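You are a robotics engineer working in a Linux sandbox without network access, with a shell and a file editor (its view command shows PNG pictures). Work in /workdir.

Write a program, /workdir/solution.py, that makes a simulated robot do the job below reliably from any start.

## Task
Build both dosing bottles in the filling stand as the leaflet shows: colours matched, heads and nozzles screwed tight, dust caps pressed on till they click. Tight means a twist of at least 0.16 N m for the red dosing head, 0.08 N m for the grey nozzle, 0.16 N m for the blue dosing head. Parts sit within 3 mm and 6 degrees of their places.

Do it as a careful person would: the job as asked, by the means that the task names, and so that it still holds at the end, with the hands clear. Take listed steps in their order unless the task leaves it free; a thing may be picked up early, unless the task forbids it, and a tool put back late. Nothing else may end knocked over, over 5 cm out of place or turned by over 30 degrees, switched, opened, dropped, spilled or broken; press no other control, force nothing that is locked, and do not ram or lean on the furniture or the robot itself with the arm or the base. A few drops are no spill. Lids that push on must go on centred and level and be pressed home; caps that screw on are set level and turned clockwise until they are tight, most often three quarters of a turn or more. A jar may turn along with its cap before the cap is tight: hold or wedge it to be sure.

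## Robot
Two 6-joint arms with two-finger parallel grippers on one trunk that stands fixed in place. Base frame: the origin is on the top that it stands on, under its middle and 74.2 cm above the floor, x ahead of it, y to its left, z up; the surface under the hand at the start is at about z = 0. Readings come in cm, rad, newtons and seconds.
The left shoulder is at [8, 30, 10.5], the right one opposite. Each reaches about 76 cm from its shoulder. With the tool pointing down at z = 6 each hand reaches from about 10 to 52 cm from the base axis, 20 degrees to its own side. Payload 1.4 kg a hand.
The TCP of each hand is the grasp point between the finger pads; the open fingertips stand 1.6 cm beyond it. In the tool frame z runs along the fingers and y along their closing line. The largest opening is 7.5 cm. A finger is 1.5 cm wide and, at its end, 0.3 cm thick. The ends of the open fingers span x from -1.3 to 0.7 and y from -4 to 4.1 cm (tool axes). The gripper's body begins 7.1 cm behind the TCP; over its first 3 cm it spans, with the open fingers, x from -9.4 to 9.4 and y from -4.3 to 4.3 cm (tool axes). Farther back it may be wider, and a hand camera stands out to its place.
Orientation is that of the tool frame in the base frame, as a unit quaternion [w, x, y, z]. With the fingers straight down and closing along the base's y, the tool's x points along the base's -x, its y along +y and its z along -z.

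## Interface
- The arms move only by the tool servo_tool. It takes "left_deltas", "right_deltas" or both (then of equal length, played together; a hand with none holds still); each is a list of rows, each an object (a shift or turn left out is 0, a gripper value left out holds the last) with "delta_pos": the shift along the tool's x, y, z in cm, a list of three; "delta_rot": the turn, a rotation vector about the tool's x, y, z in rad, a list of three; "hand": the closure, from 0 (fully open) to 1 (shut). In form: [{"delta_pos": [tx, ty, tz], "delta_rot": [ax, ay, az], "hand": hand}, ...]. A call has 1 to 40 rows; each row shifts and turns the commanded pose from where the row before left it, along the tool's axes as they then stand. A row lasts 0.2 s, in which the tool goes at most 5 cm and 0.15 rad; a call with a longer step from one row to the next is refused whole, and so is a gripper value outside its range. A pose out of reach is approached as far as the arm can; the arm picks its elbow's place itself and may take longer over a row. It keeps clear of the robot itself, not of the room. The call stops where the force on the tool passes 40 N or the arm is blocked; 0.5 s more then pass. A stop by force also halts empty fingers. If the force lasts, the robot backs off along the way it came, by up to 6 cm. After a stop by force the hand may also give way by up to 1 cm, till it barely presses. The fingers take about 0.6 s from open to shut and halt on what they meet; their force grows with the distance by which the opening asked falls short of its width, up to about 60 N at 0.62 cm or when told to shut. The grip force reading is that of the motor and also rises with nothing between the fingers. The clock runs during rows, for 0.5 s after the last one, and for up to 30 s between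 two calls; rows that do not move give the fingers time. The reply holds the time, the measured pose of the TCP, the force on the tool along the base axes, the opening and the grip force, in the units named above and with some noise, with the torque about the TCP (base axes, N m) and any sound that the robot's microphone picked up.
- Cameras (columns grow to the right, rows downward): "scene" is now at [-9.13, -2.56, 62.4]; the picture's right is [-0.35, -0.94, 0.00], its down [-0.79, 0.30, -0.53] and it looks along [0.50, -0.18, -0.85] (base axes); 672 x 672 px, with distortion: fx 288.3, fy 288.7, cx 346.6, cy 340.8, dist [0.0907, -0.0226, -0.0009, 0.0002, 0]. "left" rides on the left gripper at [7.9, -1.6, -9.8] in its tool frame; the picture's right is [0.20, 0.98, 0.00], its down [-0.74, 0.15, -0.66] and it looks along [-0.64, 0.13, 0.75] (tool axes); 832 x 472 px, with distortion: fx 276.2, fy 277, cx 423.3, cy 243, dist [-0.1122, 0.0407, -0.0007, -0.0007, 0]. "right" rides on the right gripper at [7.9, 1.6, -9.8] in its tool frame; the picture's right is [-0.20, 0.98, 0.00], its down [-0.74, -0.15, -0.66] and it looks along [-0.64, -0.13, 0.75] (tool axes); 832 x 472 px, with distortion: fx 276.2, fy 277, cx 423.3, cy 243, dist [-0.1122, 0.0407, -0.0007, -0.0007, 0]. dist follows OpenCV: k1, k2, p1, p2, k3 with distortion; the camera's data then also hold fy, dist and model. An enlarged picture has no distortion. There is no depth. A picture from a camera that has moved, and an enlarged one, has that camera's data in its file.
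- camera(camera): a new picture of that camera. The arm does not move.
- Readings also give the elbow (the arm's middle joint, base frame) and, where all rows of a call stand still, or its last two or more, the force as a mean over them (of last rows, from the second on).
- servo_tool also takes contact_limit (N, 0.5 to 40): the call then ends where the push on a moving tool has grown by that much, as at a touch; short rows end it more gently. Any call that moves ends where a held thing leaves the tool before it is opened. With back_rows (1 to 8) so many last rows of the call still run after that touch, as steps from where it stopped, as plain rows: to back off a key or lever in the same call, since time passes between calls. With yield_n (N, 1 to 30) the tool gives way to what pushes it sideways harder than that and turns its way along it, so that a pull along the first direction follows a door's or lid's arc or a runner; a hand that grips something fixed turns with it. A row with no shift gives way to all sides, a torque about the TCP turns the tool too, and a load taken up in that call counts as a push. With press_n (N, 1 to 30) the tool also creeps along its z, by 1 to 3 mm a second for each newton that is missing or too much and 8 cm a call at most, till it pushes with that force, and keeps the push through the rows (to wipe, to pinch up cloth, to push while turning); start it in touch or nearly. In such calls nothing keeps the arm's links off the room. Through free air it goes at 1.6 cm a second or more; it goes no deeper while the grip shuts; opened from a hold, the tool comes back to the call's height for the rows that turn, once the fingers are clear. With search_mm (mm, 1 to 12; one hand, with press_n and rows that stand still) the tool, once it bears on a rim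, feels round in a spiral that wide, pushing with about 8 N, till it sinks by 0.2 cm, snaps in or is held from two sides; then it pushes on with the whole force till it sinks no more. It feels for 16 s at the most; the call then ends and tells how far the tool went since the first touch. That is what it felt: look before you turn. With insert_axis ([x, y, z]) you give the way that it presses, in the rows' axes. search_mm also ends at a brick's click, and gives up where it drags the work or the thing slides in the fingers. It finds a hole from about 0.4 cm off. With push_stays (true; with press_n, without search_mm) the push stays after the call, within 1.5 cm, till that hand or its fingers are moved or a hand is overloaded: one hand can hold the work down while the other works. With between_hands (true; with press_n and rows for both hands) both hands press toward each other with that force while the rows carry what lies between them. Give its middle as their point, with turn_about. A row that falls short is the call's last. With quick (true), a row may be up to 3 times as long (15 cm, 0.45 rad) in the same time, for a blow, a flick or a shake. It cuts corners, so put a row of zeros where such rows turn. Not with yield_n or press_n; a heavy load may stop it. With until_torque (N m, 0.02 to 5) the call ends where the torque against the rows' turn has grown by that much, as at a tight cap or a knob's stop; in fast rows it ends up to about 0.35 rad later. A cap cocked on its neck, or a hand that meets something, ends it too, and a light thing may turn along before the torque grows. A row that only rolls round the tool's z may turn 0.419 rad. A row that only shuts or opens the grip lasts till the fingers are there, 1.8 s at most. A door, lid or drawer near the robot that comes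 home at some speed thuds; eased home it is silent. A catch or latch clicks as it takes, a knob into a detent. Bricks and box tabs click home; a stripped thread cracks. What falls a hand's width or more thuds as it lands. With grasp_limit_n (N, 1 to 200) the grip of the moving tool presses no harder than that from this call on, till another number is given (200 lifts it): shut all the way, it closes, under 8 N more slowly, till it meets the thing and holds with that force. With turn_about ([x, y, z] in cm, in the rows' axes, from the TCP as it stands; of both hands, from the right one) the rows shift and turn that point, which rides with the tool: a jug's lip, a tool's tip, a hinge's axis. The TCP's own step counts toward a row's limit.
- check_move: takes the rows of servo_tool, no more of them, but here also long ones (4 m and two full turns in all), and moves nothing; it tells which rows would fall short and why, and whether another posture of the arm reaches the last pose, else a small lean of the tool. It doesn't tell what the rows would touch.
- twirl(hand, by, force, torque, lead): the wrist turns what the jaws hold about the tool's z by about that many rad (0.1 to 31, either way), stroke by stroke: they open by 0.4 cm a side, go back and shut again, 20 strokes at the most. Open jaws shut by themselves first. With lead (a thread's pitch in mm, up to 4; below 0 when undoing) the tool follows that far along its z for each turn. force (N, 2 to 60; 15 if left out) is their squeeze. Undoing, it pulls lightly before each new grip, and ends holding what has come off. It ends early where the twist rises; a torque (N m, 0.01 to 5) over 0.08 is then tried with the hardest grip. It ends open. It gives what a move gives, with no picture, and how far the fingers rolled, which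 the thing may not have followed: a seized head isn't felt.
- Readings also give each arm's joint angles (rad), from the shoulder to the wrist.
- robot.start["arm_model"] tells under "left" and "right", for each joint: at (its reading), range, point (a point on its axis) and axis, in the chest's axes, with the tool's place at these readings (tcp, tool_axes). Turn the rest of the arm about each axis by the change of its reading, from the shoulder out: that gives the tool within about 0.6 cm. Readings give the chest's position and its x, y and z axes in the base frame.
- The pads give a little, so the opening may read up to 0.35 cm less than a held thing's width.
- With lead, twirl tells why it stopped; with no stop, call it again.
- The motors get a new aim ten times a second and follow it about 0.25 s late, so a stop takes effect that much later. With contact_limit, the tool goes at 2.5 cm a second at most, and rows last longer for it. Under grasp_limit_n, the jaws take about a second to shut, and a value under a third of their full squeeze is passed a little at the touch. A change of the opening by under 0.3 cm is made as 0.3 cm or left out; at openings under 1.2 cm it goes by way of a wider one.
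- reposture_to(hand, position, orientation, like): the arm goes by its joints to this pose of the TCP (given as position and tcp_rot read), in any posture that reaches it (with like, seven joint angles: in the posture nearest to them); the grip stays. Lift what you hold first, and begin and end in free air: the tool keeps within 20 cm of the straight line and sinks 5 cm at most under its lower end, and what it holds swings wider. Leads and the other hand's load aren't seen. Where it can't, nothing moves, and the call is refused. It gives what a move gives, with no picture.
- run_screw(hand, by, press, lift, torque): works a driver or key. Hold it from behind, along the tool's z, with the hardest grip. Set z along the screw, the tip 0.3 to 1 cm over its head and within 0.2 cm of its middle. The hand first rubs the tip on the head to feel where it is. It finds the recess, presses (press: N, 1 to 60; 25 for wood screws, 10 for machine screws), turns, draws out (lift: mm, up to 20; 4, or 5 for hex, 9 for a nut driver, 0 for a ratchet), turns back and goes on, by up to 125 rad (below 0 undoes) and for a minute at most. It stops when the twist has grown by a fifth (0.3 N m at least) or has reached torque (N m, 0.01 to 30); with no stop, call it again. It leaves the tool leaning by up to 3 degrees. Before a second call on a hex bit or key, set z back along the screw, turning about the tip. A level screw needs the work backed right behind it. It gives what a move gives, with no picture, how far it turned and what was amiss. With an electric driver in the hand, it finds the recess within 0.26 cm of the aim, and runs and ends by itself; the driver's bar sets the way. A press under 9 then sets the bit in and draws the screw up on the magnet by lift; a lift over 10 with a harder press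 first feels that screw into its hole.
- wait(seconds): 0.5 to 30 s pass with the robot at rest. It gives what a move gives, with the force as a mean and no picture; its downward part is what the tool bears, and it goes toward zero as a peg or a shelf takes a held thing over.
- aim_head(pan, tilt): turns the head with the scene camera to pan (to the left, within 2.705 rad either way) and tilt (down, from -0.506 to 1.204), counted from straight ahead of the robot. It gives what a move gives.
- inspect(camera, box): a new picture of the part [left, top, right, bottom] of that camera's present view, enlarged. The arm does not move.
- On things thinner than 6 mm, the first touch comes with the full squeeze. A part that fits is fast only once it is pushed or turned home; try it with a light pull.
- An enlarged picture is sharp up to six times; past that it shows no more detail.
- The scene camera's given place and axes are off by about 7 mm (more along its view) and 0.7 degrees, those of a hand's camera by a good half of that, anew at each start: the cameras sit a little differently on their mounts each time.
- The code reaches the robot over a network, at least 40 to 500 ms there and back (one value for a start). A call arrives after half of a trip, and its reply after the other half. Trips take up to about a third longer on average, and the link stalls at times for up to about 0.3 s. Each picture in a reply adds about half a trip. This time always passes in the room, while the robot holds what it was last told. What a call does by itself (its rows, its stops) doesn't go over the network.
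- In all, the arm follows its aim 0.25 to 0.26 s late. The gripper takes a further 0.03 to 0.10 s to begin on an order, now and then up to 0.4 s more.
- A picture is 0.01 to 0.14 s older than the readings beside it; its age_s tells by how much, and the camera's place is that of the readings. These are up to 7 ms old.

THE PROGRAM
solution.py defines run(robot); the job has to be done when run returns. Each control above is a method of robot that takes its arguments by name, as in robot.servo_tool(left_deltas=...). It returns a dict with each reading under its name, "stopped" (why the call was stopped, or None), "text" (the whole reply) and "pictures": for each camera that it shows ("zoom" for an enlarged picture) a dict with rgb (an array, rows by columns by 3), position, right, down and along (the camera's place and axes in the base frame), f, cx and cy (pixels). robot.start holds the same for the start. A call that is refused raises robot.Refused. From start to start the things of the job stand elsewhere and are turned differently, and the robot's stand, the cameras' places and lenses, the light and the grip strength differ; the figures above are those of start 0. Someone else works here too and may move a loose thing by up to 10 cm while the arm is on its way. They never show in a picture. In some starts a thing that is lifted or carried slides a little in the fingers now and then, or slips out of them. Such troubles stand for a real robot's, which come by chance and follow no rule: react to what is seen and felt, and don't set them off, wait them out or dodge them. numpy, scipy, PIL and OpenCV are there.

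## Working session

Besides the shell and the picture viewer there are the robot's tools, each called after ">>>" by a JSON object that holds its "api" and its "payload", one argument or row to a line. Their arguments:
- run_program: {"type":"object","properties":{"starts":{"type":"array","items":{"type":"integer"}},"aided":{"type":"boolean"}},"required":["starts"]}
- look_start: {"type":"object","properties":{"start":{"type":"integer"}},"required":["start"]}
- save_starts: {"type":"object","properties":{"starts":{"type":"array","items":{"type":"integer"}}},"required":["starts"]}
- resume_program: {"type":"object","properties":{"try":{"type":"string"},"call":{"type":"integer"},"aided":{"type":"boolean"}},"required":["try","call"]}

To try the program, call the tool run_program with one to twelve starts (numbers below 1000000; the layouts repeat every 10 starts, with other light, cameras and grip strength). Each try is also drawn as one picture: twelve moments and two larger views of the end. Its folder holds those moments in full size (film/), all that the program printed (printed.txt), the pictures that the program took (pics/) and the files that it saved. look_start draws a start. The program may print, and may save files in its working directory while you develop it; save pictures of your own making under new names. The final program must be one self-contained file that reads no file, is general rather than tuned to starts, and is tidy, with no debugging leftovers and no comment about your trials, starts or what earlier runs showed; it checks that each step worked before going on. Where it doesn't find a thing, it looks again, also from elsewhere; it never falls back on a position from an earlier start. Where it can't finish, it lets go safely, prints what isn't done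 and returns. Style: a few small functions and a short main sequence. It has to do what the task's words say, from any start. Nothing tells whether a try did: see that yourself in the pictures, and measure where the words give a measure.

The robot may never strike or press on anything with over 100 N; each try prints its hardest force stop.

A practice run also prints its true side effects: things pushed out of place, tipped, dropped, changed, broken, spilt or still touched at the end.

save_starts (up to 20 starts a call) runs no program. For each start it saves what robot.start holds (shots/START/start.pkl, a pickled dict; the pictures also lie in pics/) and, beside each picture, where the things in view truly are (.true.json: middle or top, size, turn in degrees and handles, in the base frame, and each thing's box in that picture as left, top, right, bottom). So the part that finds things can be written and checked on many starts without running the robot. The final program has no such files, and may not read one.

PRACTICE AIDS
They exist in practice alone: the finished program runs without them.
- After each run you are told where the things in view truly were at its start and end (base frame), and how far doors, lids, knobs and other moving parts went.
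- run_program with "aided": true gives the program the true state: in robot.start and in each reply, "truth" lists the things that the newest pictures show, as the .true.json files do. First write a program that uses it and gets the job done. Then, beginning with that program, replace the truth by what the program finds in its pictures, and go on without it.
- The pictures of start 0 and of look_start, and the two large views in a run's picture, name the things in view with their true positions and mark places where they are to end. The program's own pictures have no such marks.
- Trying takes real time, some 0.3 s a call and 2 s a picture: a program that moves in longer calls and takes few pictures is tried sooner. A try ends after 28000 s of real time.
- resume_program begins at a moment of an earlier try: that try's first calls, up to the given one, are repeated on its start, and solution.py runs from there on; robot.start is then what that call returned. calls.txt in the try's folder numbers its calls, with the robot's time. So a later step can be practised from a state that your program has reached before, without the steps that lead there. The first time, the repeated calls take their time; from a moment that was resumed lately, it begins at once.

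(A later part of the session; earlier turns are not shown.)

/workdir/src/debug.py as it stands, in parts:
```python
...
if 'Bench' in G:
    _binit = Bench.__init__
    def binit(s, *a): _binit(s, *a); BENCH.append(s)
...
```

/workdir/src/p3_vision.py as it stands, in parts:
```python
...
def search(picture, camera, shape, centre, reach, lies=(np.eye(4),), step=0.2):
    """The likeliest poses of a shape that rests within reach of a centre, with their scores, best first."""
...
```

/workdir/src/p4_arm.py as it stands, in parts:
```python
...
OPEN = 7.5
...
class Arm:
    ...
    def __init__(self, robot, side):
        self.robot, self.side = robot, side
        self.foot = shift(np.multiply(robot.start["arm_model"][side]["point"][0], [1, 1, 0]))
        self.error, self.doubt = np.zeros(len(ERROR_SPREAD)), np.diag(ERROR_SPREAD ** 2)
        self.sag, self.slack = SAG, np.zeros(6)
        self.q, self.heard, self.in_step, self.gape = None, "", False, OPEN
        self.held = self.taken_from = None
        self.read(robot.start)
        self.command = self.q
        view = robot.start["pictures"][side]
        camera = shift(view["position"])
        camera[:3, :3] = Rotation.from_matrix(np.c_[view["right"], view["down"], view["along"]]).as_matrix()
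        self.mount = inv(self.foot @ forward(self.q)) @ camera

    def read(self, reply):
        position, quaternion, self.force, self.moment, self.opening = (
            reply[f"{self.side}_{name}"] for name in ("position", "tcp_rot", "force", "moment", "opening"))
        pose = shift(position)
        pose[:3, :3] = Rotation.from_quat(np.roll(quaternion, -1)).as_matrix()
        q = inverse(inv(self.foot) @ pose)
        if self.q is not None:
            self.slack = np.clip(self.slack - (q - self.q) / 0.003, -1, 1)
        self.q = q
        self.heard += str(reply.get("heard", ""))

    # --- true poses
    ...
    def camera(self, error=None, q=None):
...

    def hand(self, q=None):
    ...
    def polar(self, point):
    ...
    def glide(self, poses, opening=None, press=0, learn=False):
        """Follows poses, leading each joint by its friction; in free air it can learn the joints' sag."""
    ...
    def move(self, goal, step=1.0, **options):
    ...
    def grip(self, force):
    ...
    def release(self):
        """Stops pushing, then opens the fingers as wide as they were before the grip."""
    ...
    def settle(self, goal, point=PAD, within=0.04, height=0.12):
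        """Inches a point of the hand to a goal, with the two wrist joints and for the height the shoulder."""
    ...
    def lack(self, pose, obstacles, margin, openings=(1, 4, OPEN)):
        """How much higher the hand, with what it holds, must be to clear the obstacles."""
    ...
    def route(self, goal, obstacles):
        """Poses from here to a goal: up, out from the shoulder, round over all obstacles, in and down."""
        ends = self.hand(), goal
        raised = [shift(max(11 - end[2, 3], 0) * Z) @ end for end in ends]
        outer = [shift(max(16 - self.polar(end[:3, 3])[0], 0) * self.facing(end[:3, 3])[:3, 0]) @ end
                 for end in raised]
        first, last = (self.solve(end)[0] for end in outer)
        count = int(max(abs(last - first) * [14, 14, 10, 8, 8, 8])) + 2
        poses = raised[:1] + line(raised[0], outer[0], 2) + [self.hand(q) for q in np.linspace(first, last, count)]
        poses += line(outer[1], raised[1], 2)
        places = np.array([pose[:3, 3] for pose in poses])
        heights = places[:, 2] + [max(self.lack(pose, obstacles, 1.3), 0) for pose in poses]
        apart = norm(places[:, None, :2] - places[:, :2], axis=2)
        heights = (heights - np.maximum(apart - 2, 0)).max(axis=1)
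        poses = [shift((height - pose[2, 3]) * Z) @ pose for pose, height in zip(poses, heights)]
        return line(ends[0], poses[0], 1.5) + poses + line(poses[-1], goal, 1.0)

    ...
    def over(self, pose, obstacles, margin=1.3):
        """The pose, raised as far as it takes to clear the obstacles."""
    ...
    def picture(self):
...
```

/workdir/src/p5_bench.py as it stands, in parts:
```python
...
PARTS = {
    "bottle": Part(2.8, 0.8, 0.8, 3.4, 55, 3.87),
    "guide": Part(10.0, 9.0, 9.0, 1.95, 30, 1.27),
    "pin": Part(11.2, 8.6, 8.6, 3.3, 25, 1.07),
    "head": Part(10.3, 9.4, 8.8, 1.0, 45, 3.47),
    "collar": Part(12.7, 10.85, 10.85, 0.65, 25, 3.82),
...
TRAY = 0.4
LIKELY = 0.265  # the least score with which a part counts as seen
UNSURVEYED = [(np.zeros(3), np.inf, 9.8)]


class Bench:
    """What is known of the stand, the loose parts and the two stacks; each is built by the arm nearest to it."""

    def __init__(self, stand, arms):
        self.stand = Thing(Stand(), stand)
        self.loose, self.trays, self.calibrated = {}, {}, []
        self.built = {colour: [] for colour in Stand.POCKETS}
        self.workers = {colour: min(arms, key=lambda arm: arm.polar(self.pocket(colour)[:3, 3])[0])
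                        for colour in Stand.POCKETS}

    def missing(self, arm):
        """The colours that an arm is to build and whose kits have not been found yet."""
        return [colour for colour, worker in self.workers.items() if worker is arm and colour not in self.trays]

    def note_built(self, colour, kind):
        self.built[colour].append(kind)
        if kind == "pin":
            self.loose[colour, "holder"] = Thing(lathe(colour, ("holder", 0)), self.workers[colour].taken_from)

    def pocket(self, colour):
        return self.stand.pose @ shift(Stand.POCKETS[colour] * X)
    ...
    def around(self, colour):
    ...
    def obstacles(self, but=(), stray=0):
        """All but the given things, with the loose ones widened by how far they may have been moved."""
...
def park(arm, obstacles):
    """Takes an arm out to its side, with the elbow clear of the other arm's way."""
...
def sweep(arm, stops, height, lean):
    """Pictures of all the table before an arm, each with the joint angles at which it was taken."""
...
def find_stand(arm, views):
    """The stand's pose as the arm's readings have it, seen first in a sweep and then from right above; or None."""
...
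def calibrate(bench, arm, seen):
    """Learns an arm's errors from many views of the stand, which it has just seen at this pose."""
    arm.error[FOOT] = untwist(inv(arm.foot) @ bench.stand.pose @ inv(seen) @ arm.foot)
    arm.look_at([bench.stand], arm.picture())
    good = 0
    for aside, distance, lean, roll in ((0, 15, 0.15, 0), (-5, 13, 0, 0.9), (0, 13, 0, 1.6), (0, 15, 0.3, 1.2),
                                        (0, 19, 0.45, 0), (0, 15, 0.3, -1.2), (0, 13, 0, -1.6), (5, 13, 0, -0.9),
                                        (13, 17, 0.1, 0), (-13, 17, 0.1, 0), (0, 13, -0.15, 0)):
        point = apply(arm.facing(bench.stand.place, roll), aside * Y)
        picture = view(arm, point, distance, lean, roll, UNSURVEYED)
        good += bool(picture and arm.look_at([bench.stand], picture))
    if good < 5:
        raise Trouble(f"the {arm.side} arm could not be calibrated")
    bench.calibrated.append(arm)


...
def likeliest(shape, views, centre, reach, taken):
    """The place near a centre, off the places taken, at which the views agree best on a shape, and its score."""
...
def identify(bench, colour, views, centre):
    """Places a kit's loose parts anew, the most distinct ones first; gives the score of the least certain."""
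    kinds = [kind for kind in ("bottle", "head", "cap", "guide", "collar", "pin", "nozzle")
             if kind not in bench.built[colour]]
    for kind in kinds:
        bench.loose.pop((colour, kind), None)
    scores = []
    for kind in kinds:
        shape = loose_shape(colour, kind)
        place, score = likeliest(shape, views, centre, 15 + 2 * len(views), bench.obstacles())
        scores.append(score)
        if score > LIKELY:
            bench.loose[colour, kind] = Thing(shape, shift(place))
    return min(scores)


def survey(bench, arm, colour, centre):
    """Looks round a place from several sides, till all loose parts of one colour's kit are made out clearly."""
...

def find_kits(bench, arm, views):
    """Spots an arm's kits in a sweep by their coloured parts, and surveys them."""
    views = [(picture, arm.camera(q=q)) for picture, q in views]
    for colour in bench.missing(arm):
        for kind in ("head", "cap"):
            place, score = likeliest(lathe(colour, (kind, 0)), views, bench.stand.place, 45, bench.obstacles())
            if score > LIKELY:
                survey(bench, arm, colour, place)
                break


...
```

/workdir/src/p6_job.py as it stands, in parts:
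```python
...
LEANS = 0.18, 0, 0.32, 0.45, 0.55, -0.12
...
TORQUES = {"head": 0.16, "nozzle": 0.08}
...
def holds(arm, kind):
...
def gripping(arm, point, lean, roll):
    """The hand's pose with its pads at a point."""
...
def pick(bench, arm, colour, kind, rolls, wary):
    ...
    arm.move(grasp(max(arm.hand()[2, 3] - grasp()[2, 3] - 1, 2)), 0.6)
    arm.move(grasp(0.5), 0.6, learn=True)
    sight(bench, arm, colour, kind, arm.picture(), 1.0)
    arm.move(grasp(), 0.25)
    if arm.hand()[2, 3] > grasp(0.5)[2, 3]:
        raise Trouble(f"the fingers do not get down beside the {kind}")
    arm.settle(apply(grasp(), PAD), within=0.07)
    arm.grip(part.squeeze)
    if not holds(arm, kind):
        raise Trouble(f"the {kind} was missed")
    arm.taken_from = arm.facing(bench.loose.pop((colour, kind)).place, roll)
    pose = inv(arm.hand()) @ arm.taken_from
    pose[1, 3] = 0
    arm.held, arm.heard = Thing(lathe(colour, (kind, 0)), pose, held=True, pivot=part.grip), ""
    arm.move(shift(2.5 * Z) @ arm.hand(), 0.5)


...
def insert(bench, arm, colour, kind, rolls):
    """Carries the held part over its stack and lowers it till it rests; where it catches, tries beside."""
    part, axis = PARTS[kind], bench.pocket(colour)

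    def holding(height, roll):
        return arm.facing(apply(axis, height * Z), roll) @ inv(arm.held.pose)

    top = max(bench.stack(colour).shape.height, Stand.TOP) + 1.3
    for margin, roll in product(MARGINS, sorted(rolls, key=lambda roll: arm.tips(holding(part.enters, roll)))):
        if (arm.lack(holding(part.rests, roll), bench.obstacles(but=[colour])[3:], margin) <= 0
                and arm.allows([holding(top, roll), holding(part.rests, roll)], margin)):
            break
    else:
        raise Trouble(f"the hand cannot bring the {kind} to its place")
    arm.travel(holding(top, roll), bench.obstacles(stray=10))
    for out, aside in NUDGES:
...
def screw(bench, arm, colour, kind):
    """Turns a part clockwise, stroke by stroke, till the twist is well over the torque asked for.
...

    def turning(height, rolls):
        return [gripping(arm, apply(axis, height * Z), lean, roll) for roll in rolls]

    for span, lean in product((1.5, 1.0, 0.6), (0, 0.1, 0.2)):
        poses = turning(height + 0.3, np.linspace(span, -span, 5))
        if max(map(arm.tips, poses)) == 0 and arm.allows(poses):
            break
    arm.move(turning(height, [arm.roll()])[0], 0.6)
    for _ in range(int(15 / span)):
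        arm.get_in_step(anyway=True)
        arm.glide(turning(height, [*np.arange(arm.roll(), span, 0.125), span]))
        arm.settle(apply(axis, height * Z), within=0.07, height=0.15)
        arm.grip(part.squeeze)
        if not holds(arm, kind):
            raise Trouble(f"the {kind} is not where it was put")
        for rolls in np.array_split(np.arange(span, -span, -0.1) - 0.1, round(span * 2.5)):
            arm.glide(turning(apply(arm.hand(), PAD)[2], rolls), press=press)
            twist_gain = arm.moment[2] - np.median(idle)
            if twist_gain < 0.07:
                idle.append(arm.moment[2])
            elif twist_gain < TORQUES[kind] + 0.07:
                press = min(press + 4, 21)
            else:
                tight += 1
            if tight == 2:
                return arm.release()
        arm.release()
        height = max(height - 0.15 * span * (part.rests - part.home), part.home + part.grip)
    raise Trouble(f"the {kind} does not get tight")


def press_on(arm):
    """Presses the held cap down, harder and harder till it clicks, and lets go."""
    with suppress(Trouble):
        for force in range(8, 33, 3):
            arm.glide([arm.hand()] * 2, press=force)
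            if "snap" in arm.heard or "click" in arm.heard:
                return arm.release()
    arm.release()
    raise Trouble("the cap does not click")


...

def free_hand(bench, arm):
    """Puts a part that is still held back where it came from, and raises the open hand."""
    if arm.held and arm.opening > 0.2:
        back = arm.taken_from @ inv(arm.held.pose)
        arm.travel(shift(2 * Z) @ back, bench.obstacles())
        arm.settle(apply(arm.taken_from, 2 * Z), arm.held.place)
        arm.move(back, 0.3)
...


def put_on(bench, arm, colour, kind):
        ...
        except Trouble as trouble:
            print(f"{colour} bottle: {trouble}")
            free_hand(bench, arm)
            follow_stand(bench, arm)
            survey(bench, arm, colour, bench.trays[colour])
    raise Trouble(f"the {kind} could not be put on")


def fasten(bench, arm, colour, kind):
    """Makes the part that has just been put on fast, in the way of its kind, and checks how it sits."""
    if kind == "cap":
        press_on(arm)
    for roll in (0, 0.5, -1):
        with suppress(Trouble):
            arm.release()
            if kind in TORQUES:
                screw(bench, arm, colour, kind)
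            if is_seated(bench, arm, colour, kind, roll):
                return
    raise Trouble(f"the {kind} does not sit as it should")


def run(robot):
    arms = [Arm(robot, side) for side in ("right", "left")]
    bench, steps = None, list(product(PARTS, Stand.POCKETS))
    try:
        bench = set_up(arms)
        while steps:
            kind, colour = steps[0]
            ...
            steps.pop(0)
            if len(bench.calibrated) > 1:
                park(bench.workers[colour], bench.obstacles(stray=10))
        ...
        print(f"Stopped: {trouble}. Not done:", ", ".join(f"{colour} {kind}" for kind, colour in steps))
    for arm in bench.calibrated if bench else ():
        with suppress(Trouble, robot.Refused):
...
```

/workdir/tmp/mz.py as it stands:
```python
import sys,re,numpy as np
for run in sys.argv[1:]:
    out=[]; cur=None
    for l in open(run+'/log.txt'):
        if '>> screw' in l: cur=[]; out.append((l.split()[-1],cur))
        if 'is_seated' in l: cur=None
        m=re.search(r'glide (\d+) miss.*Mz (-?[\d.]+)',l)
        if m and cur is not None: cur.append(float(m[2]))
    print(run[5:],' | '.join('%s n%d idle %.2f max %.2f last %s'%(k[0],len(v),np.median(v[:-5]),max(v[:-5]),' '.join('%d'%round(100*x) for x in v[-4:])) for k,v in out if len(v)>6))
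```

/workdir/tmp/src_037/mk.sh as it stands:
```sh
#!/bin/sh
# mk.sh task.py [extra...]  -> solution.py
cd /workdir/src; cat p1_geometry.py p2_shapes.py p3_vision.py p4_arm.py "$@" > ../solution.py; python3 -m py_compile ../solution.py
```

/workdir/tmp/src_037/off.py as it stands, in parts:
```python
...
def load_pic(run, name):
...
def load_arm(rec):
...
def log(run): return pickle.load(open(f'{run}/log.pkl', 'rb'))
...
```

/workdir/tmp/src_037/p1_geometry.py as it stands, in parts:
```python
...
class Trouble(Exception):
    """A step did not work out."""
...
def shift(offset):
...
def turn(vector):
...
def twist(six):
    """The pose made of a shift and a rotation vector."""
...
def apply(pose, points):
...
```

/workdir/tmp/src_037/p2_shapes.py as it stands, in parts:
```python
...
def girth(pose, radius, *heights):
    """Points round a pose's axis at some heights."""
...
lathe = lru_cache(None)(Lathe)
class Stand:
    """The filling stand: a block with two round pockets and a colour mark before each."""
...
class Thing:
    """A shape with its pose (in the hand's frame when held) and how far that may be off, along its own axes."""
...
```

```bash
cd /workdir; cat > tmp/anchor.py <<'E'
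exec(open('src/off.py').read()); exec(open('src/p5_bench.py').read())
import re
for run in sys.argv[1:]:
    L=log(run); txt=open(run+'/log.txt').read().splitlines()
    marks=[int(l.split()[0]) for l in txt if '>> sweep' in l]
    stand=[np.array(re.search(r'\[([^\]]+)\]',l).group(1).split(),float) for l in txt if 'find_stand [' in l]
    surv=[{k:np.array([float(x) for x in v.split()]) for k,v in re.findall(r'(\w+) \[([^\]]+)\]',l)} for l in txt if '   survey' in l][:2]
    for m,st in zip(marks,stand):
        recs=[r for r in L if r['n']>m and 'things' not in r][:7]
        views=[(load_pic(run,r['pics'][0]),load_arm(r).camera()) for r in recs]
        pose=twist(st); obs=[(apply(pose,x*X),5,3) for x in (-6.5,0,6.5)]; out=''
        for colour in ('red','blue'):
            for kind in ('head','cap'):
                p,s=likeliest(lathe(colour,(kind,0)),views,pose[:3,3],45,obs)
                d=min((norm(p[:2]-v),k) for sv in surv for k,v in sv.items())
                out+=' | %s %s %.2f %s %s'%(colour,kind,s,p[:2].round(0),'%s%.0f'%(d[1],d[0]) if d[0]<5 else 'FALSE')
        print(run[-3:],recs[0]['arm']['side'][0],out,flush=True)
E
(python3 tmp/anchor.py runs/043_* > tmp/a1.txt &); python3 tmp/anchor.py runs/038_* runs/037_start111 runs/042_start161 > tmp/a2.txt; sleep 5; cat tmp/a1.txt tmp/a2.txt
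```

```text
170 r  | red head 0.75 [17.  1.] head1 | red cap 0.83 [10. 14.] cap2 | blue head 0.61 [ 25. -37.] head2 | blue cap 1.21 [ 18. -51.] collar3
171 r  | red head 0.00 [17.  3.] FALSE | red cap 0.31 [24. 14.] FALSE | blue head 0.87 [ 23. -16.] head2 | blue cap 1.17 [ 16. -28.] cap2
171 l  | red head 0.87 [24. 20.] head1 | red cap 1.24 [18. 31.] cap2 | blue head 0.50 [ 25. -17.] head4 | blue cap 0.29 [ 22. -10.] FALSE
172 r  | red head 0.99 [ 23. -21.] head1 | red cap 1.27 [ 16. -10.] cap2 | blue head 0.79 [ 19. -58.] head0 | blue cap 0.75 [ 12. -70.] cap1
173 r  | red head 0.78 [ 22. -22.] head2 | red cap 1.20 [ 15. -11.] cap3 | blue head 0.44 [ 22. -56.] head2 | blue cap 0.69 [ 14. -69.] cap1
174 r  | red head 0.55 [ 22. -17.] head5 | red cap 0.72 [14. -3.] collar2 | blue head 0.43 [ 22. -58.] head1 | blue cap 0.69 [ 11. -76.] collar1
175 r  | red head 0.96 [19. -9.] head2 | red cap 1.10 [12.  3.] cap2 | blue head 0.65 [ 24. -50.] head2 | blue cap 0.68 [ 15. -61.] cap3
176 r  | red head 0.92 [ 20. -12.] head1 | red cap 1.08 [15.  0.] cap1 | blue head 0.65 [ 21. -46.] head1 | blue cap 0.98 [ 15. -58.] cap1
177 r  | red head 1.10 [ 24. -20.] head1 | red cap 1.20 [16. -9.] cap1 | blue head 0.87 [ 25. -54.] head0 | blue cap 1.05 [ 19. -66.] cap1
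178 r  | red head 0.99 [ 21. -20.] head2 | red cap 1.20 [13. -8.] cap1 | blue head 0.83 [ 16. -53.] head1 | blue cap 1.25 [ 10. -65.] cap0
179 r  | red head 0.54 [ 23. -19.] head1 | red cap 0.98 [16. -5.] cap3 | blue head 0.47 [ 20. -56.] head2 | blue cap 0.68 [ 12. -72.] collar3
180 r  | red head 0.73 [17.  1.] head1 | red cap 0.83 [10. 14.] cap2 | blue head 0.68 [ 24. -37.] head1 | blue cap 1.25 [ 17. -51.] cap3
181 r  | red head 0.00 [17.  2.] FALSE | red cap 0.38 [25. 14.] FALSE | blue head 0.78 [ 22. -17.] head1 | blue cap 1.03 [ 15. -28.] cap1
181 l  | red head 0.88 [24. 21.] head2 | red cap 1.26 [17. 31.] cap2 | blue head 0.39 [ 22. -13.] head3 | blue cap 0.27 [ 22. -11.] FALSE
130 r  | red head 0.70 [17.  2.] head1 | red cap 0.70 [10. 15.] cap3 | blue head 0.64 [ 24. -36.] head0 | blue cap 1.23 [ 18. -51.] collar3
131 r  | red head 0.00 [16.  2.] FALSE | red cap 0.41 [24. 14.] FALSE | blue head 0.89 [ 22. -16.] head2 | blue cap 0.79 [ 15. -28.] cap2
131 l  | red head 0.89 [23. 21.] head2 | red cap 1.23 [17. 31.] cap2 | blue head 0.39 [ 22. -13.] head4 | blue cap 0.28 [ 14. -18.] nozzle3
132 r  | red head 0.98 [ 23. -21.] head2 | red cap 1.21 [ 16. -10.] cap2 | blue head 0.82 [ 19. -57.] head1 | blue cap 1.03 [ 12. -68.] cap1
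133 r  | red head 0.92 [ 23. -21.] head1 | red cap 1.27 [ 16. -10.] cap2 | blue head 0.62 [ 24. -58.] head1 | blue cap 0.60 [ 15. -69.] cap1
134 r  | red head 0.68 [ 22. -17.] head4 | red cap 0.71 [15. -5.] collar2 | blue head 0.53 [ 21. -62.] head4 | blue cap 0.63 [ 13. -73.] collar2
135 r  | red head 0.85 [18. -9.] head1 | red cap 1.20 [11.  4.] cap2 | blue head 0.86 [ 24. -49.] head2 | blue cap 1.05 [ 15. -61.] cap2
136 r  | red head 1.18 [ 21. -12.] head1 | red cap 1.11 [16.  1.] cap1 | blue head 0.71 [ 21. -45.] head1 | blue cap 1.02 [ 16. -59.] cap0
137 r  | red head 1.14 [ 24. -19.] head1 | red cap 1.24 [16. -8.] cap1 | blue head 0.95 [ 25. -54.] head0 | blue cap 1.11 [ 19. -66.] cap1
138 r  | red head 1.06 [ 22. -19.] head1 | red cap 1.16 [14. -8.] cap2 | blue head 0.89 [ 16. -54.] head0 | blue cap 1.24 [ 10. -65.] cap1
139 r  | red head 0.51 [ 23. -19.] head2 | red cap 0.66 [16. -6.] cap3 | blue head 0.40 [ 22. -59.] head2 | blue cap 0.69 [ 12. -71.] collar4
140 r  | red head 0.60 [17.  3.] head3 | red cap 0.74 [10. 16.] collar3 | blue head 0.76 [ 24. -38.] head2 | blue cap 1.24 [ 17. -52.] collar3
141 r  | red head 0.00 [18.  3.] FALSE | red cap 0.32 [26. 13.] FALSE | blue head 1.08 [ 23. -16.] head2 | blue cap 1.20 [ 16. -28.] cap3
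141 l  | red head 0.90 [24. 21.] head3 | red cap 1.07 [17. 31.] cap4 | blue head 0.37 [ 23. -14.] head2 | blue cap 0.29 [ 15. -20.] guide1
111 r  | red head 0.00 [17.  2.] FALSE | red cap 0.30 [24. 14.] FALSE | blue head 0.91 [ 23. -16.] head2 | blue cap 1.10 [ 16. -28.] cap2
111 l  | red head 0.85 [24. 20.] head2 | red cap 1.28 [17. 31.] cap2 | blue head 0.39 [ 24. -17.] head3 | blue cap 0.27 [ 15. -18.] nozzle3
161 r  | red head 0.00 [16.  1.] FALSE | red cap 0.33 [26. 14.] FALSE | blue head 0.92 [ 23. -16.] head1 | blue cap 1.10 [ 16. -28.] cap1
161 l  | red head 0.86 [23. 20.] head0 | red cap 1.27 [18. 30.] cap2 | blue head 0.47 [ 22. -13.] head3 | blue cap 0.27 [ 22. -11.] FALSE
```

```bash
cd /workdir; rm -rf tmp/src_043; cp -r src tmp/src_043; python3 - <<'E'
p='src/p5_bench.py'; s=open(p).read()
a=s.index('class Bench:'); b=s.index('    def note_built(')
s=s[:a]+'''class Bench:
    """What is known of the stand, the loose parts and the two stacks, and which arm builds which colour."""

    def __init__(self):
        self.stand = Thing(Stand(), np.eye(4))
        self.loose, self.trays, self.workers = {}, {}, {}
        self.built = {colour: [] for colour in Stand.POCKETS}

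    @property
    def crew(self):
        return list(dict.fromkeys(self.workers.values()))

'''+s[b:]
s=s.replace('''        raise Trouble(f"the {arm.side} arm could not be calibrated")
    bench.calibrated.append(arm)
''','''        raise Trouble(f"the {arm.side} arm could not be calibrated")
''')
s=s.replace('''LIKELY = 0.265  # the least score with which a part counts as seen
''','')
s=s.replace('if score > LIKELY:\n            bench.loose','if score > 0.265:\n            bench.loose')
a=s.index('def find_kits(')
s=s[:a]+'''def spot_kit(bench, colour, views):
    """Roughly where a colour's kit lies, by its coloured parts; or None."""
    places = []
    for kind, least in (("head", 0.3), ("cap", 0.5)):
        place, score = likeliest(lathe(colour, (kind, 0)), views, bench.stand.place, 45, bench.obstacles())
        if score > least:
            places.append(place)
    return np.mean(places, axis=0) if places else None


def take_kits(bench, arm, arms, views, seen):
    """Gives an arm the colours whose kit and pocket it reaches best; it is calibrated and surveys them."""
    for colour in [colour for colour in bench.built if colour not in bench.workers]:
        kit = spot_kit(bench, colour, [(picture, arm.camera(q=q)) for picture, q in views])
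        if kit is None:
            continue
        reach = {other: max(other.polar(kit)[0], other.polar(bench.pocket(colour)[:3, 3])[0]) for other in arms}
        if reach[arm] < min(reach.values()) + 4:
            if arm not in bench.crew:
                calibrate(bench, arm, seen)
            bench.workers[colour] = arm
            survey(bench, arm, colour, kit)


def set_up(bench, arms):
    """Lets one arm after the other look for the stand and the parts, if need be twice."""
    for arm in arms:
        arm.move(shift(2 * Z) @ arm.hand())
        park(arm, UNSURVEYED)
    for manner, arm in product([(7, 17, 0.12), (10, 14, 0.3)], arms):
        views = sweep(arm, *manner)
        seen = bench.stand.pose if arm in bench.crew else find_stand(arm, views)
        if seen is not None:
            if not bench.crew:
                bench.stand.pose = seen
            take_kits(bench, arm, arms, views, seen)
        park(arm, UNSURVEYED)
        if len(bench.workers) == len(bench.built):
            return
    raise Trouble("the stand or the parts were not found")
'''
open(p,'w').write(s)
p='src/p6_job.py'; s=open(p).read()
s=s.replace('''    bench, steps = None, list(product(PARTS, Stand.POCKETS))
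    try:
        bench = set_up(arms)
''','''    bench, steps = Bench(), list(product(PARTS, Stand.POCKETS))
    try:
        set_up(bench, arms)
''')
s=s.replace('if len(bench.calibrated) > 1:','if len(bench.crew) > 1:')
s=s.replace('for arm in bench.calibrated if bench else ():','for arm in bench.crew:')
open(p,'w').write(s)
E
grep -n "calibrated\|LIKELY\|missing" src/p5_bench.py src/p6_job.py; sed -n '/^def run/,$p' src/p6_job.py
```

```text
src/p5_bench.py:132:        raise Trouble(f"the {arm.side} arm could not be calibrated")
src/p5_bench.py:197:    """Gives an arm the colours whose kit and pocket it reaches best; it is calibrated and surveys them."""
def run(robot):
    arms = [Arm(robot, side) for side in ("right", "left")]
    bench, steps = Bench(), list(product(PARTS, Stand.POCKETS))
    try:
        set_up(bench, arms)
        while steps:
            kind, colour = steps[0]
            put_on(bench, bench.workers[colour], colour, kind)
            fasten(bench, bench.workers[colour], colour, kind)
            bench.note_built(colour, kind)
            steps.pop(0)
            if len(bench.crew) > 1:
                park(bench.workers[colour], bench.obstacles(stray=10))
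    except (Trouble, robot.Refused) as trouble:
        print(f"Stopped: {trouble}. Not done:", ", ".join(f"{colour} {kind}" for kind, colour in steps))
    for arm in bench.crew:
        with suppress(Trouble, robot.Refused):
            free_hand(bench, arm)
            park(arm, bench.obstacles(stray=10))
```

```bash
cd /workdir; cat > src/fault2.py <<'E'

Bench.pocket = lambda s, c: s.stand.pose @ shift(-Stand.POCKETS[c] * X)
E
sed -i "s/    _binit = Bench.__init__/    _binit = Bench.__init__/" src/debug.py; sh src/mk.sh p5_bench.py p6_job.py debug.py fault2.py
```

```text
(no output)
```

>>> {"api": "run_program", "payload": {
  "starts": [1,161],
  "aided": true
}}

```text
start 1: the program ran to its end; ended at 2041 s after 1261 calls; force stops 0; side effects: none; picture: runs/044_start1/film.png
truly, at the start (base frame, cm): filling stand middle [17.4, 1.5, 1.4], turned -111.0 degrees; iron oxide bottle middle [23.7, 38.0, 5.0], turned -87.0 degrees; pin guide middle [17.8, 25.6, 1.5], turned -87.0 degrees; dosing pin middle [24.3, 32.0, 3.0], turned -87.0 degrees; hanger collar middle [17.1, 37.6, 0.8], turned -87.0 degrees; cobalt oxide bottle middle [22.3, -34.3, 5.0], turned -90.0 degrees; pin guide middle [15.7, -22.2, 1.5], turned -90.0 degrees; dosing pin middle [22.5, -28.3, 3.0], turned -90.0 degrees; red dosing head middle [24.7, 20.0, 3.1], turned 93.0 degrees; grey nozzle middle [18.2, 19.7, 1.7], turned 93.0 degrees; red dust cap middle [17.5, 31.6, 2.5], turned 93.0 degrees; blue dosing head middle [22.4, -16.3, 3.1], turned 90.0 degrees; grey nozzle middle [15.8, -16.2, 1.7], turned 90.0 degrees; blue dust cap middle [15.7, -28.2, 2.5], turned 90.0 degrees; grey head tray middle [21.0, 28.8, 1.0], turned -87.0 degrees; beige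 head tray middle [19.1, -25.2, 1.0], turned -90.0 degrees
truly, at the end (base frame, cm): filling stand middle [17.4, 1.5, 1.4], turned -111.0 degrees; iron oxide bottle middle [15.3, -3.7, 5.4], turned -171.0 degrees; hanger collar middle [15.3, -3.7, 11.2], turned 22.0 degrees; cobalt oxide bottle middle [19.4, 6.6, 5.4], turned -70.0 degrees; hanger collar middle [19.4, 6.6, 11.2], turned 149.0 degrees; red dosing head middle [15.3, -3.7, 11.5], turned 61.0 degrees; red dust cap middle [15.3, -3.7, 13.8], turned -19.0 degrees; blue dosing head middle [19.4, 6.6, 11.5], turned 89.0 degrees; grey nozzle middle [19.4, 6.6, 14.3], turned -51.0 degrees; blue dust cap middle [19.4, 6.6, 13.8], turned 94.0 degrees; blue lab t-shirt middle [23.5, -77.1, 3.9], its own corners (two of the hem, then the upper outer ends) [[37.1, -81.5, 0.0], [23.5, -78.9, -0.1], [32.1, -69.4, 0.1], [30.5, -85.0, -0.1]], the middle of its top edge [9.5, -76.2, 0.7], 13% lying open; towel middle [32.5, 58.2, 1.7], its own corners [[28.6, 50.9, 0.1], [24.9, 60.5, 0.1], [29.6, 72.8, 0.1], [45.9, 55.1, 0.1]], 34% lying open; grey head tray middle [21.0, 28.8, 1.0], turned -87.0 degrees; beige head tray middle [19.2, -25.3, 1.0], turned -90.0 degrees
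red bottle: the guide is not where it was

start 161: the program ran to its end; ended at 2057 s after 1393 calls; force stops 0; side effects: none; picture: runs/044_start161/film.png
truly, at the start (base frame, cm): filling stand middle [17.4, 1.5, 1.4], turned -111.0 degrees; iron oxide bottle middle [23.7, 38.0, 5.0], turned -87.0 degrees; pin guide middle [17.8, 25.6, 1.5], turned -87.0 degrees; dosing pin middle [24.3, 32.0, 3.0], turned -87.0 degrees; hanger collar middle [17.1, 37.6, 0.8], turned -87.0 degrees; cobalt oxide bottle middle [22.3, -34.3, 5.0], turned -90.0 degrees; pin guide middle [15.7, -22.2, 1.5], turned -90.0 degrees; dosing pin middle [22.5, -28.3, 3.0], turned -90.0 degrees; red dosing head middle [24.7, 20.0, 3.1], turned 93.0 degrees; grey nozzle middle [18.2, 19.7, 1.7], turned 93.0 degrees; red dust cap middle [17.5, 31.6, 2.5], turned 93.0 degrees; blue dosing head middle [22.4, -16.3, 3.1], turned 90.0 degrees; grey nozzle middle [15.8, -16.2, 1.7], turned 90.0 degrees; blue dust cap middle [15.7, -28.2, 2.5], turned 90.0 degrees; grey head tray middle [21.0, 28.8, 1.0], turned -87.0 degrees; beige head tray middle [19.1, -25.2, 1.0], turned -90.0 degrees
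truly, at the end (base frame, cm): filling stand middle [17.4, 1.5, 1.4], turned -111.0 degrees; iron oxide bottle middle [15.3, -3.7, 5.4], turned 103.0 degrees; hanger collar middle [15.3, -3.7, 11.2], turned -24.0 degrees; cobalt oxide bottle middle [19.5, 6.6, 5.4], turned -76.0 degrees; hanger collar middle [19.5, 6.6, 11.2], turned 134.0 degrees; red dosing head middle [15.3, -3.7, 11.5], turned -25.0 degrees; red dust cap middle [15.3, -3.7, 13.8], turned -29.0 degrees; blue dosing head middle [19.5, 6.6, 11.5], turned 81.0 degrees; grey nozzle middle [19.5, 6.6, 14.3], turned -54.0 degrees; blue dust cap middle [19.5, 6.6, 13.8], turned 94.0 degrees; towel middle [32.5, 58.2, 1.7], its own corners [[28.6, 50.9, 0.1], [24.9, 60.5, 0.1], [29.6, 72.8, 0.1], [45.9, 55.1, 0.1]], 34% lying open; blue lab t-shirt middle [23.5, -77.1, 3.9], its own corners (two of the hem, then the upper outer ends) [[37.1, -81.5, 0.0], [23.5, -78.9, -0.1], [32.1, -69.4, 0.1], [30.5, -85.0, -0.1]], the middle of its top edge [9.5, -76.2, 0.7], 13% lying open; grey head tray middle [21.0, 28.8, 1.0], turned -87.0 degrees; beige head tray middle [19.1, -25.2, 1.0], turned -90.0 degrees
red bottle: the nozzle is not where it was
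```

```bash
cd /workdir; python3 tmp/mz.py runs/044_*; grep -E "^ *108[2-6] " runs/042_start161/calls.txt | cut -c1-600; ls runs/042_start161 | head; ls runs/042_start161/film; grep -c . runs/042_start161/calls.txt; grep -n "heard\|thud" runs/042_start161/log.txt | sed -n 1,30p | cut -c1-200
```

```text
044_start1 h n22 idle 0.05 max 0.20 last 30 18 25 31 | h n22 idle 0.06 max 0.21 last 27 42 29 31 | n n21 idle 0.04 max 0.07 last 3 13 21 20 | n n22 idle 0.05 max 0.08 last 14 26 19 31
044_start161 h n23 idle 0.05 max 0.20 last 24 27 22 29 | h n22 idle 0.05 max 0.12 last 25 39 27 40 | n n22 idle 0.04 max 0.09 last 17 19 27 24 | n n22 idle 0.05 max 0.09 last 13 19 29 24
1082 1724.7 s check_move
1083 1725.5 s reposture_to
1084 1732.8 s servo_tool
1085 1733.6 s reposture_to
1086 1741.8 s servo_tool
calls.txt
film
film.png
log.pkl
log.txt
pics
printed.txt
solution.py
00_0s.png
01_60s.png
02_148s.png
03_235s.png
04_376s.png
05_741s.png
06_916s.png
07_1257s.png
08_1552s.png
09_1914s.png
10_2610s.png
11_2835s.png
2054
1170:   !! call 1952 heard snap
1207:   !! call 2024 heard snap
```

```bash
cd /workdir; python3 - <<'E'
p='src/p4_arm.py'; s=open(p).read()
s=s.replace('self.q, self.heard, self.in_step, self.gape = None, "", False, OPEN','self.q, self.clicked, self.in_step, self.gape = None, False, False, OPEN')
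s=s.replace('''        self.heard += str(reply.get("heard", ""))
''','''        self.clicked |= any(sound in str(reply.get("heard")) for sound in ("snap", "click"))
''')
s=s.replace('''        heights = places[:, 2] + [max(self.lack(pose, obstacles, 1.3), 0) for pose in poses]
''','''        margin = 1.3 + (0.15 * self.held.shape.height if self.held else 0)  # what is held may slide down
        heights = places[:, 2] + [max(self.lack(pose, obstacles, margin), 0) for pose in poses]
''')
open(p,'w').write(s)
p='src/p6_job.py'; s=open(p).read()
s=s.replace('arm.held, arm.heard = Thing(lathe(colour, (kind, 0)), pose, held=True, pivot=part.grip), ""','arm.held, arm.clicked = Thing(lathe(colour, (kind, 0)), pose, held=True, pivot=part.grip), False')
s=s.replace('''    if not holds(arm, kind):
        raise Trouble(f"the {kind} has slipped out")
''','''    if not holds(arm, kind):
        arm.held = None
        raise Trouble(f"the {kind} has slipped out")
''')
s=s.replace('top = max(bench.stack(colour).shape.height, Stand.TOP) + 1.3','top = max(bench.stack(colour).shape.height + 1.3, Stand.TOP + 2.5)')
a=s.index('def press_on('); b=s.index('def free_hand(')
s=s[:a]+'''def press_on(bench, arm, colour):
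    """Presses the cap down, harder and harder till it clicks, and lets go; if need be grips it first."""
    part = PARTS["cap"]
    if not arm.held:
        point = apply(bench.stack(colour).pose, (part.rests + part.grip) * Z)
        arm.move(gripping(arm, point, LEANS[0], 0), 0.4)
        arm.settle(point, within=0.07, height=0.15)
        arm.grip(part.squeeze)
    with suppress(Trouble):
        for force in range(8, 33, 3):
            if holds(arm, "cap") and not arm.clicked:
                arm.glide([arm.hand()] * 2, press=force)
    arm.release()
    if not arm.clicked:
        raise Trouble("the cap does not click")


def is_seated(bench, arm, colour, kind, height, roll=0):
    """Opens, raises and rolls the hand, and checks in a picture that a part sits upright at a height of its stack."""
    stack, shape = bench.stack(colour), lathe(colour, (kind, 0))
    seat = stack.pose @ shift(height * Z)
    top = max(seat[2, 3] + shape.height, stack.shape.height)
    arm.release()
    arm.move(arm.over(arm.hand() @ turn(roll * Z), [(stack.place, 2, top)], 0.6), 0.6)
    wide = arm.picture()
    zoom = arm.zoom(wide, girth(seat, 2, -1, shape.height))
    fit = arm.fit([Thing(shape, seat, (0.08, 0.08, 0.3, 0.03, 0.03, 0)), stack, *bench.around(colour)], wide, zoom)
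    change = fit.change(0)
    return fit.matches[0] > 0.3 and abs(change[:3]).max() < 0.4 and norm(change[3:]) < 0.12


'''+s[b:]
s=s.replace('''            print(f"{colour} bottle: {trouble}")
            free_hand(bench, arm)
''','''            print(f"{colour} bottle: {trouble}")
            lost_over_stack = not arm.held and norm((arm.hand() - bench.pocket(colour))[:2, 3]) < 2
            if lost_over_stack and is_seated(bench, arm, colour, kind, PARTS[kind].rests):
                return None
            free_hand(bench, arm)
''')
s=s.replace('''    if kind == "cap":
        press_on(arm)
    for roll in (0, 0.5, -1):
        with suppress(Trouble):
            arm.release()
            if kind in TORQUES:
                screw(bench, arm, colour, kind)
            if is_seated(bench, arm, colour, kind, roll):
                return
''','''    for roll in (0, 0.5, -1):
        with suppress(Trouble):
            if kind in TORQUES:
                screw(bench, arm, colour, kind)
            elif kind == "cap" and not arm.clicked:
                press_on(bench, arm, colour)
            if is_seated(bench, arm, colour, kind, PARTS[kind].home, roll):
                return
''')
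s=s.replace('''    arm.move(turning(height, [arm.roll()])[0], 0.6)
    for _ in range(int(15 / span)):
''','''    arm.release()
    arm.move(turning(height, [arm.roll()])[0], 0.6)
    for _ in range(int(15 / span)):
''')
open(p,'w').write(s)
E
sed -n '/^def screw/,/^def press_on/p' src/p6_job.py
```

```text
def screw(bench, arm, colour, kind):
    """Turns a part clockwise, stroke by stroke, till the twist is well over the torque asked for.

    The bottle turns along in its pocket unless it is pressed down, so the press grows with the twist.
    """
    part, axis = PARTS[kind], bench.stack(colour).pose
    height, idle, press, tight = part.rests + part.grip, [0.05, 0.05], 9, 0

    def turning(height, rolls):
        return [gripping(arm, apply(axis, height * Z), lean, roll) for roll in rolls]

    for span, lean in product((1.5, 1.0, 0.6), (0, 0.1, 0.2)):
        poses = turning(height + 0.3, np.linspace(span, -span, 5))
        if max(map(arm.tips, poses)) == 0 and arm.allows(poses):
            break
    arm.release()
    arm.move(turning(height, [arm.roll()])[0], 0.6)
    for _ in range(int(15 / span)):
        arm.get_in_step(anyway=True)
        arm.glide(turning(height, [*np.arange(arm.roll(), span, 0.125), span]))
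        arm.settle(apply(axis, height * Z), within=0.07, height=0.15)
        arm.grip(part.squeeze)
        if not holds(arm, kind):
            raise Trouble(f"the {kind} is not where it was put")
        for rolls in np.array_split(np.arange(span, -span, -0.1) - 0.1, round(span * 2.5)):
            arm.glide(turning(apply(arm.hand(), PAD)[2], rolls), press=press)
            twist_gain = arm.moment[2] - np.median(idle)
            if twist_gain < 0.07:
                idle.append(arm.moment[2])
            elif twist_gain < TORQUES[kind] + 0.07:
                press = min(press + 4, 21)
            else:
                tight += 1
            if tight == 2:
                return arm.release()
        arm.release()
        height = max(height - 0.15 * span * (part.rests - part.home), part.home + part.grip)
    raise Trouble(f"the {kind} does not get tight")


def press_on(bench, arm, colour):
```

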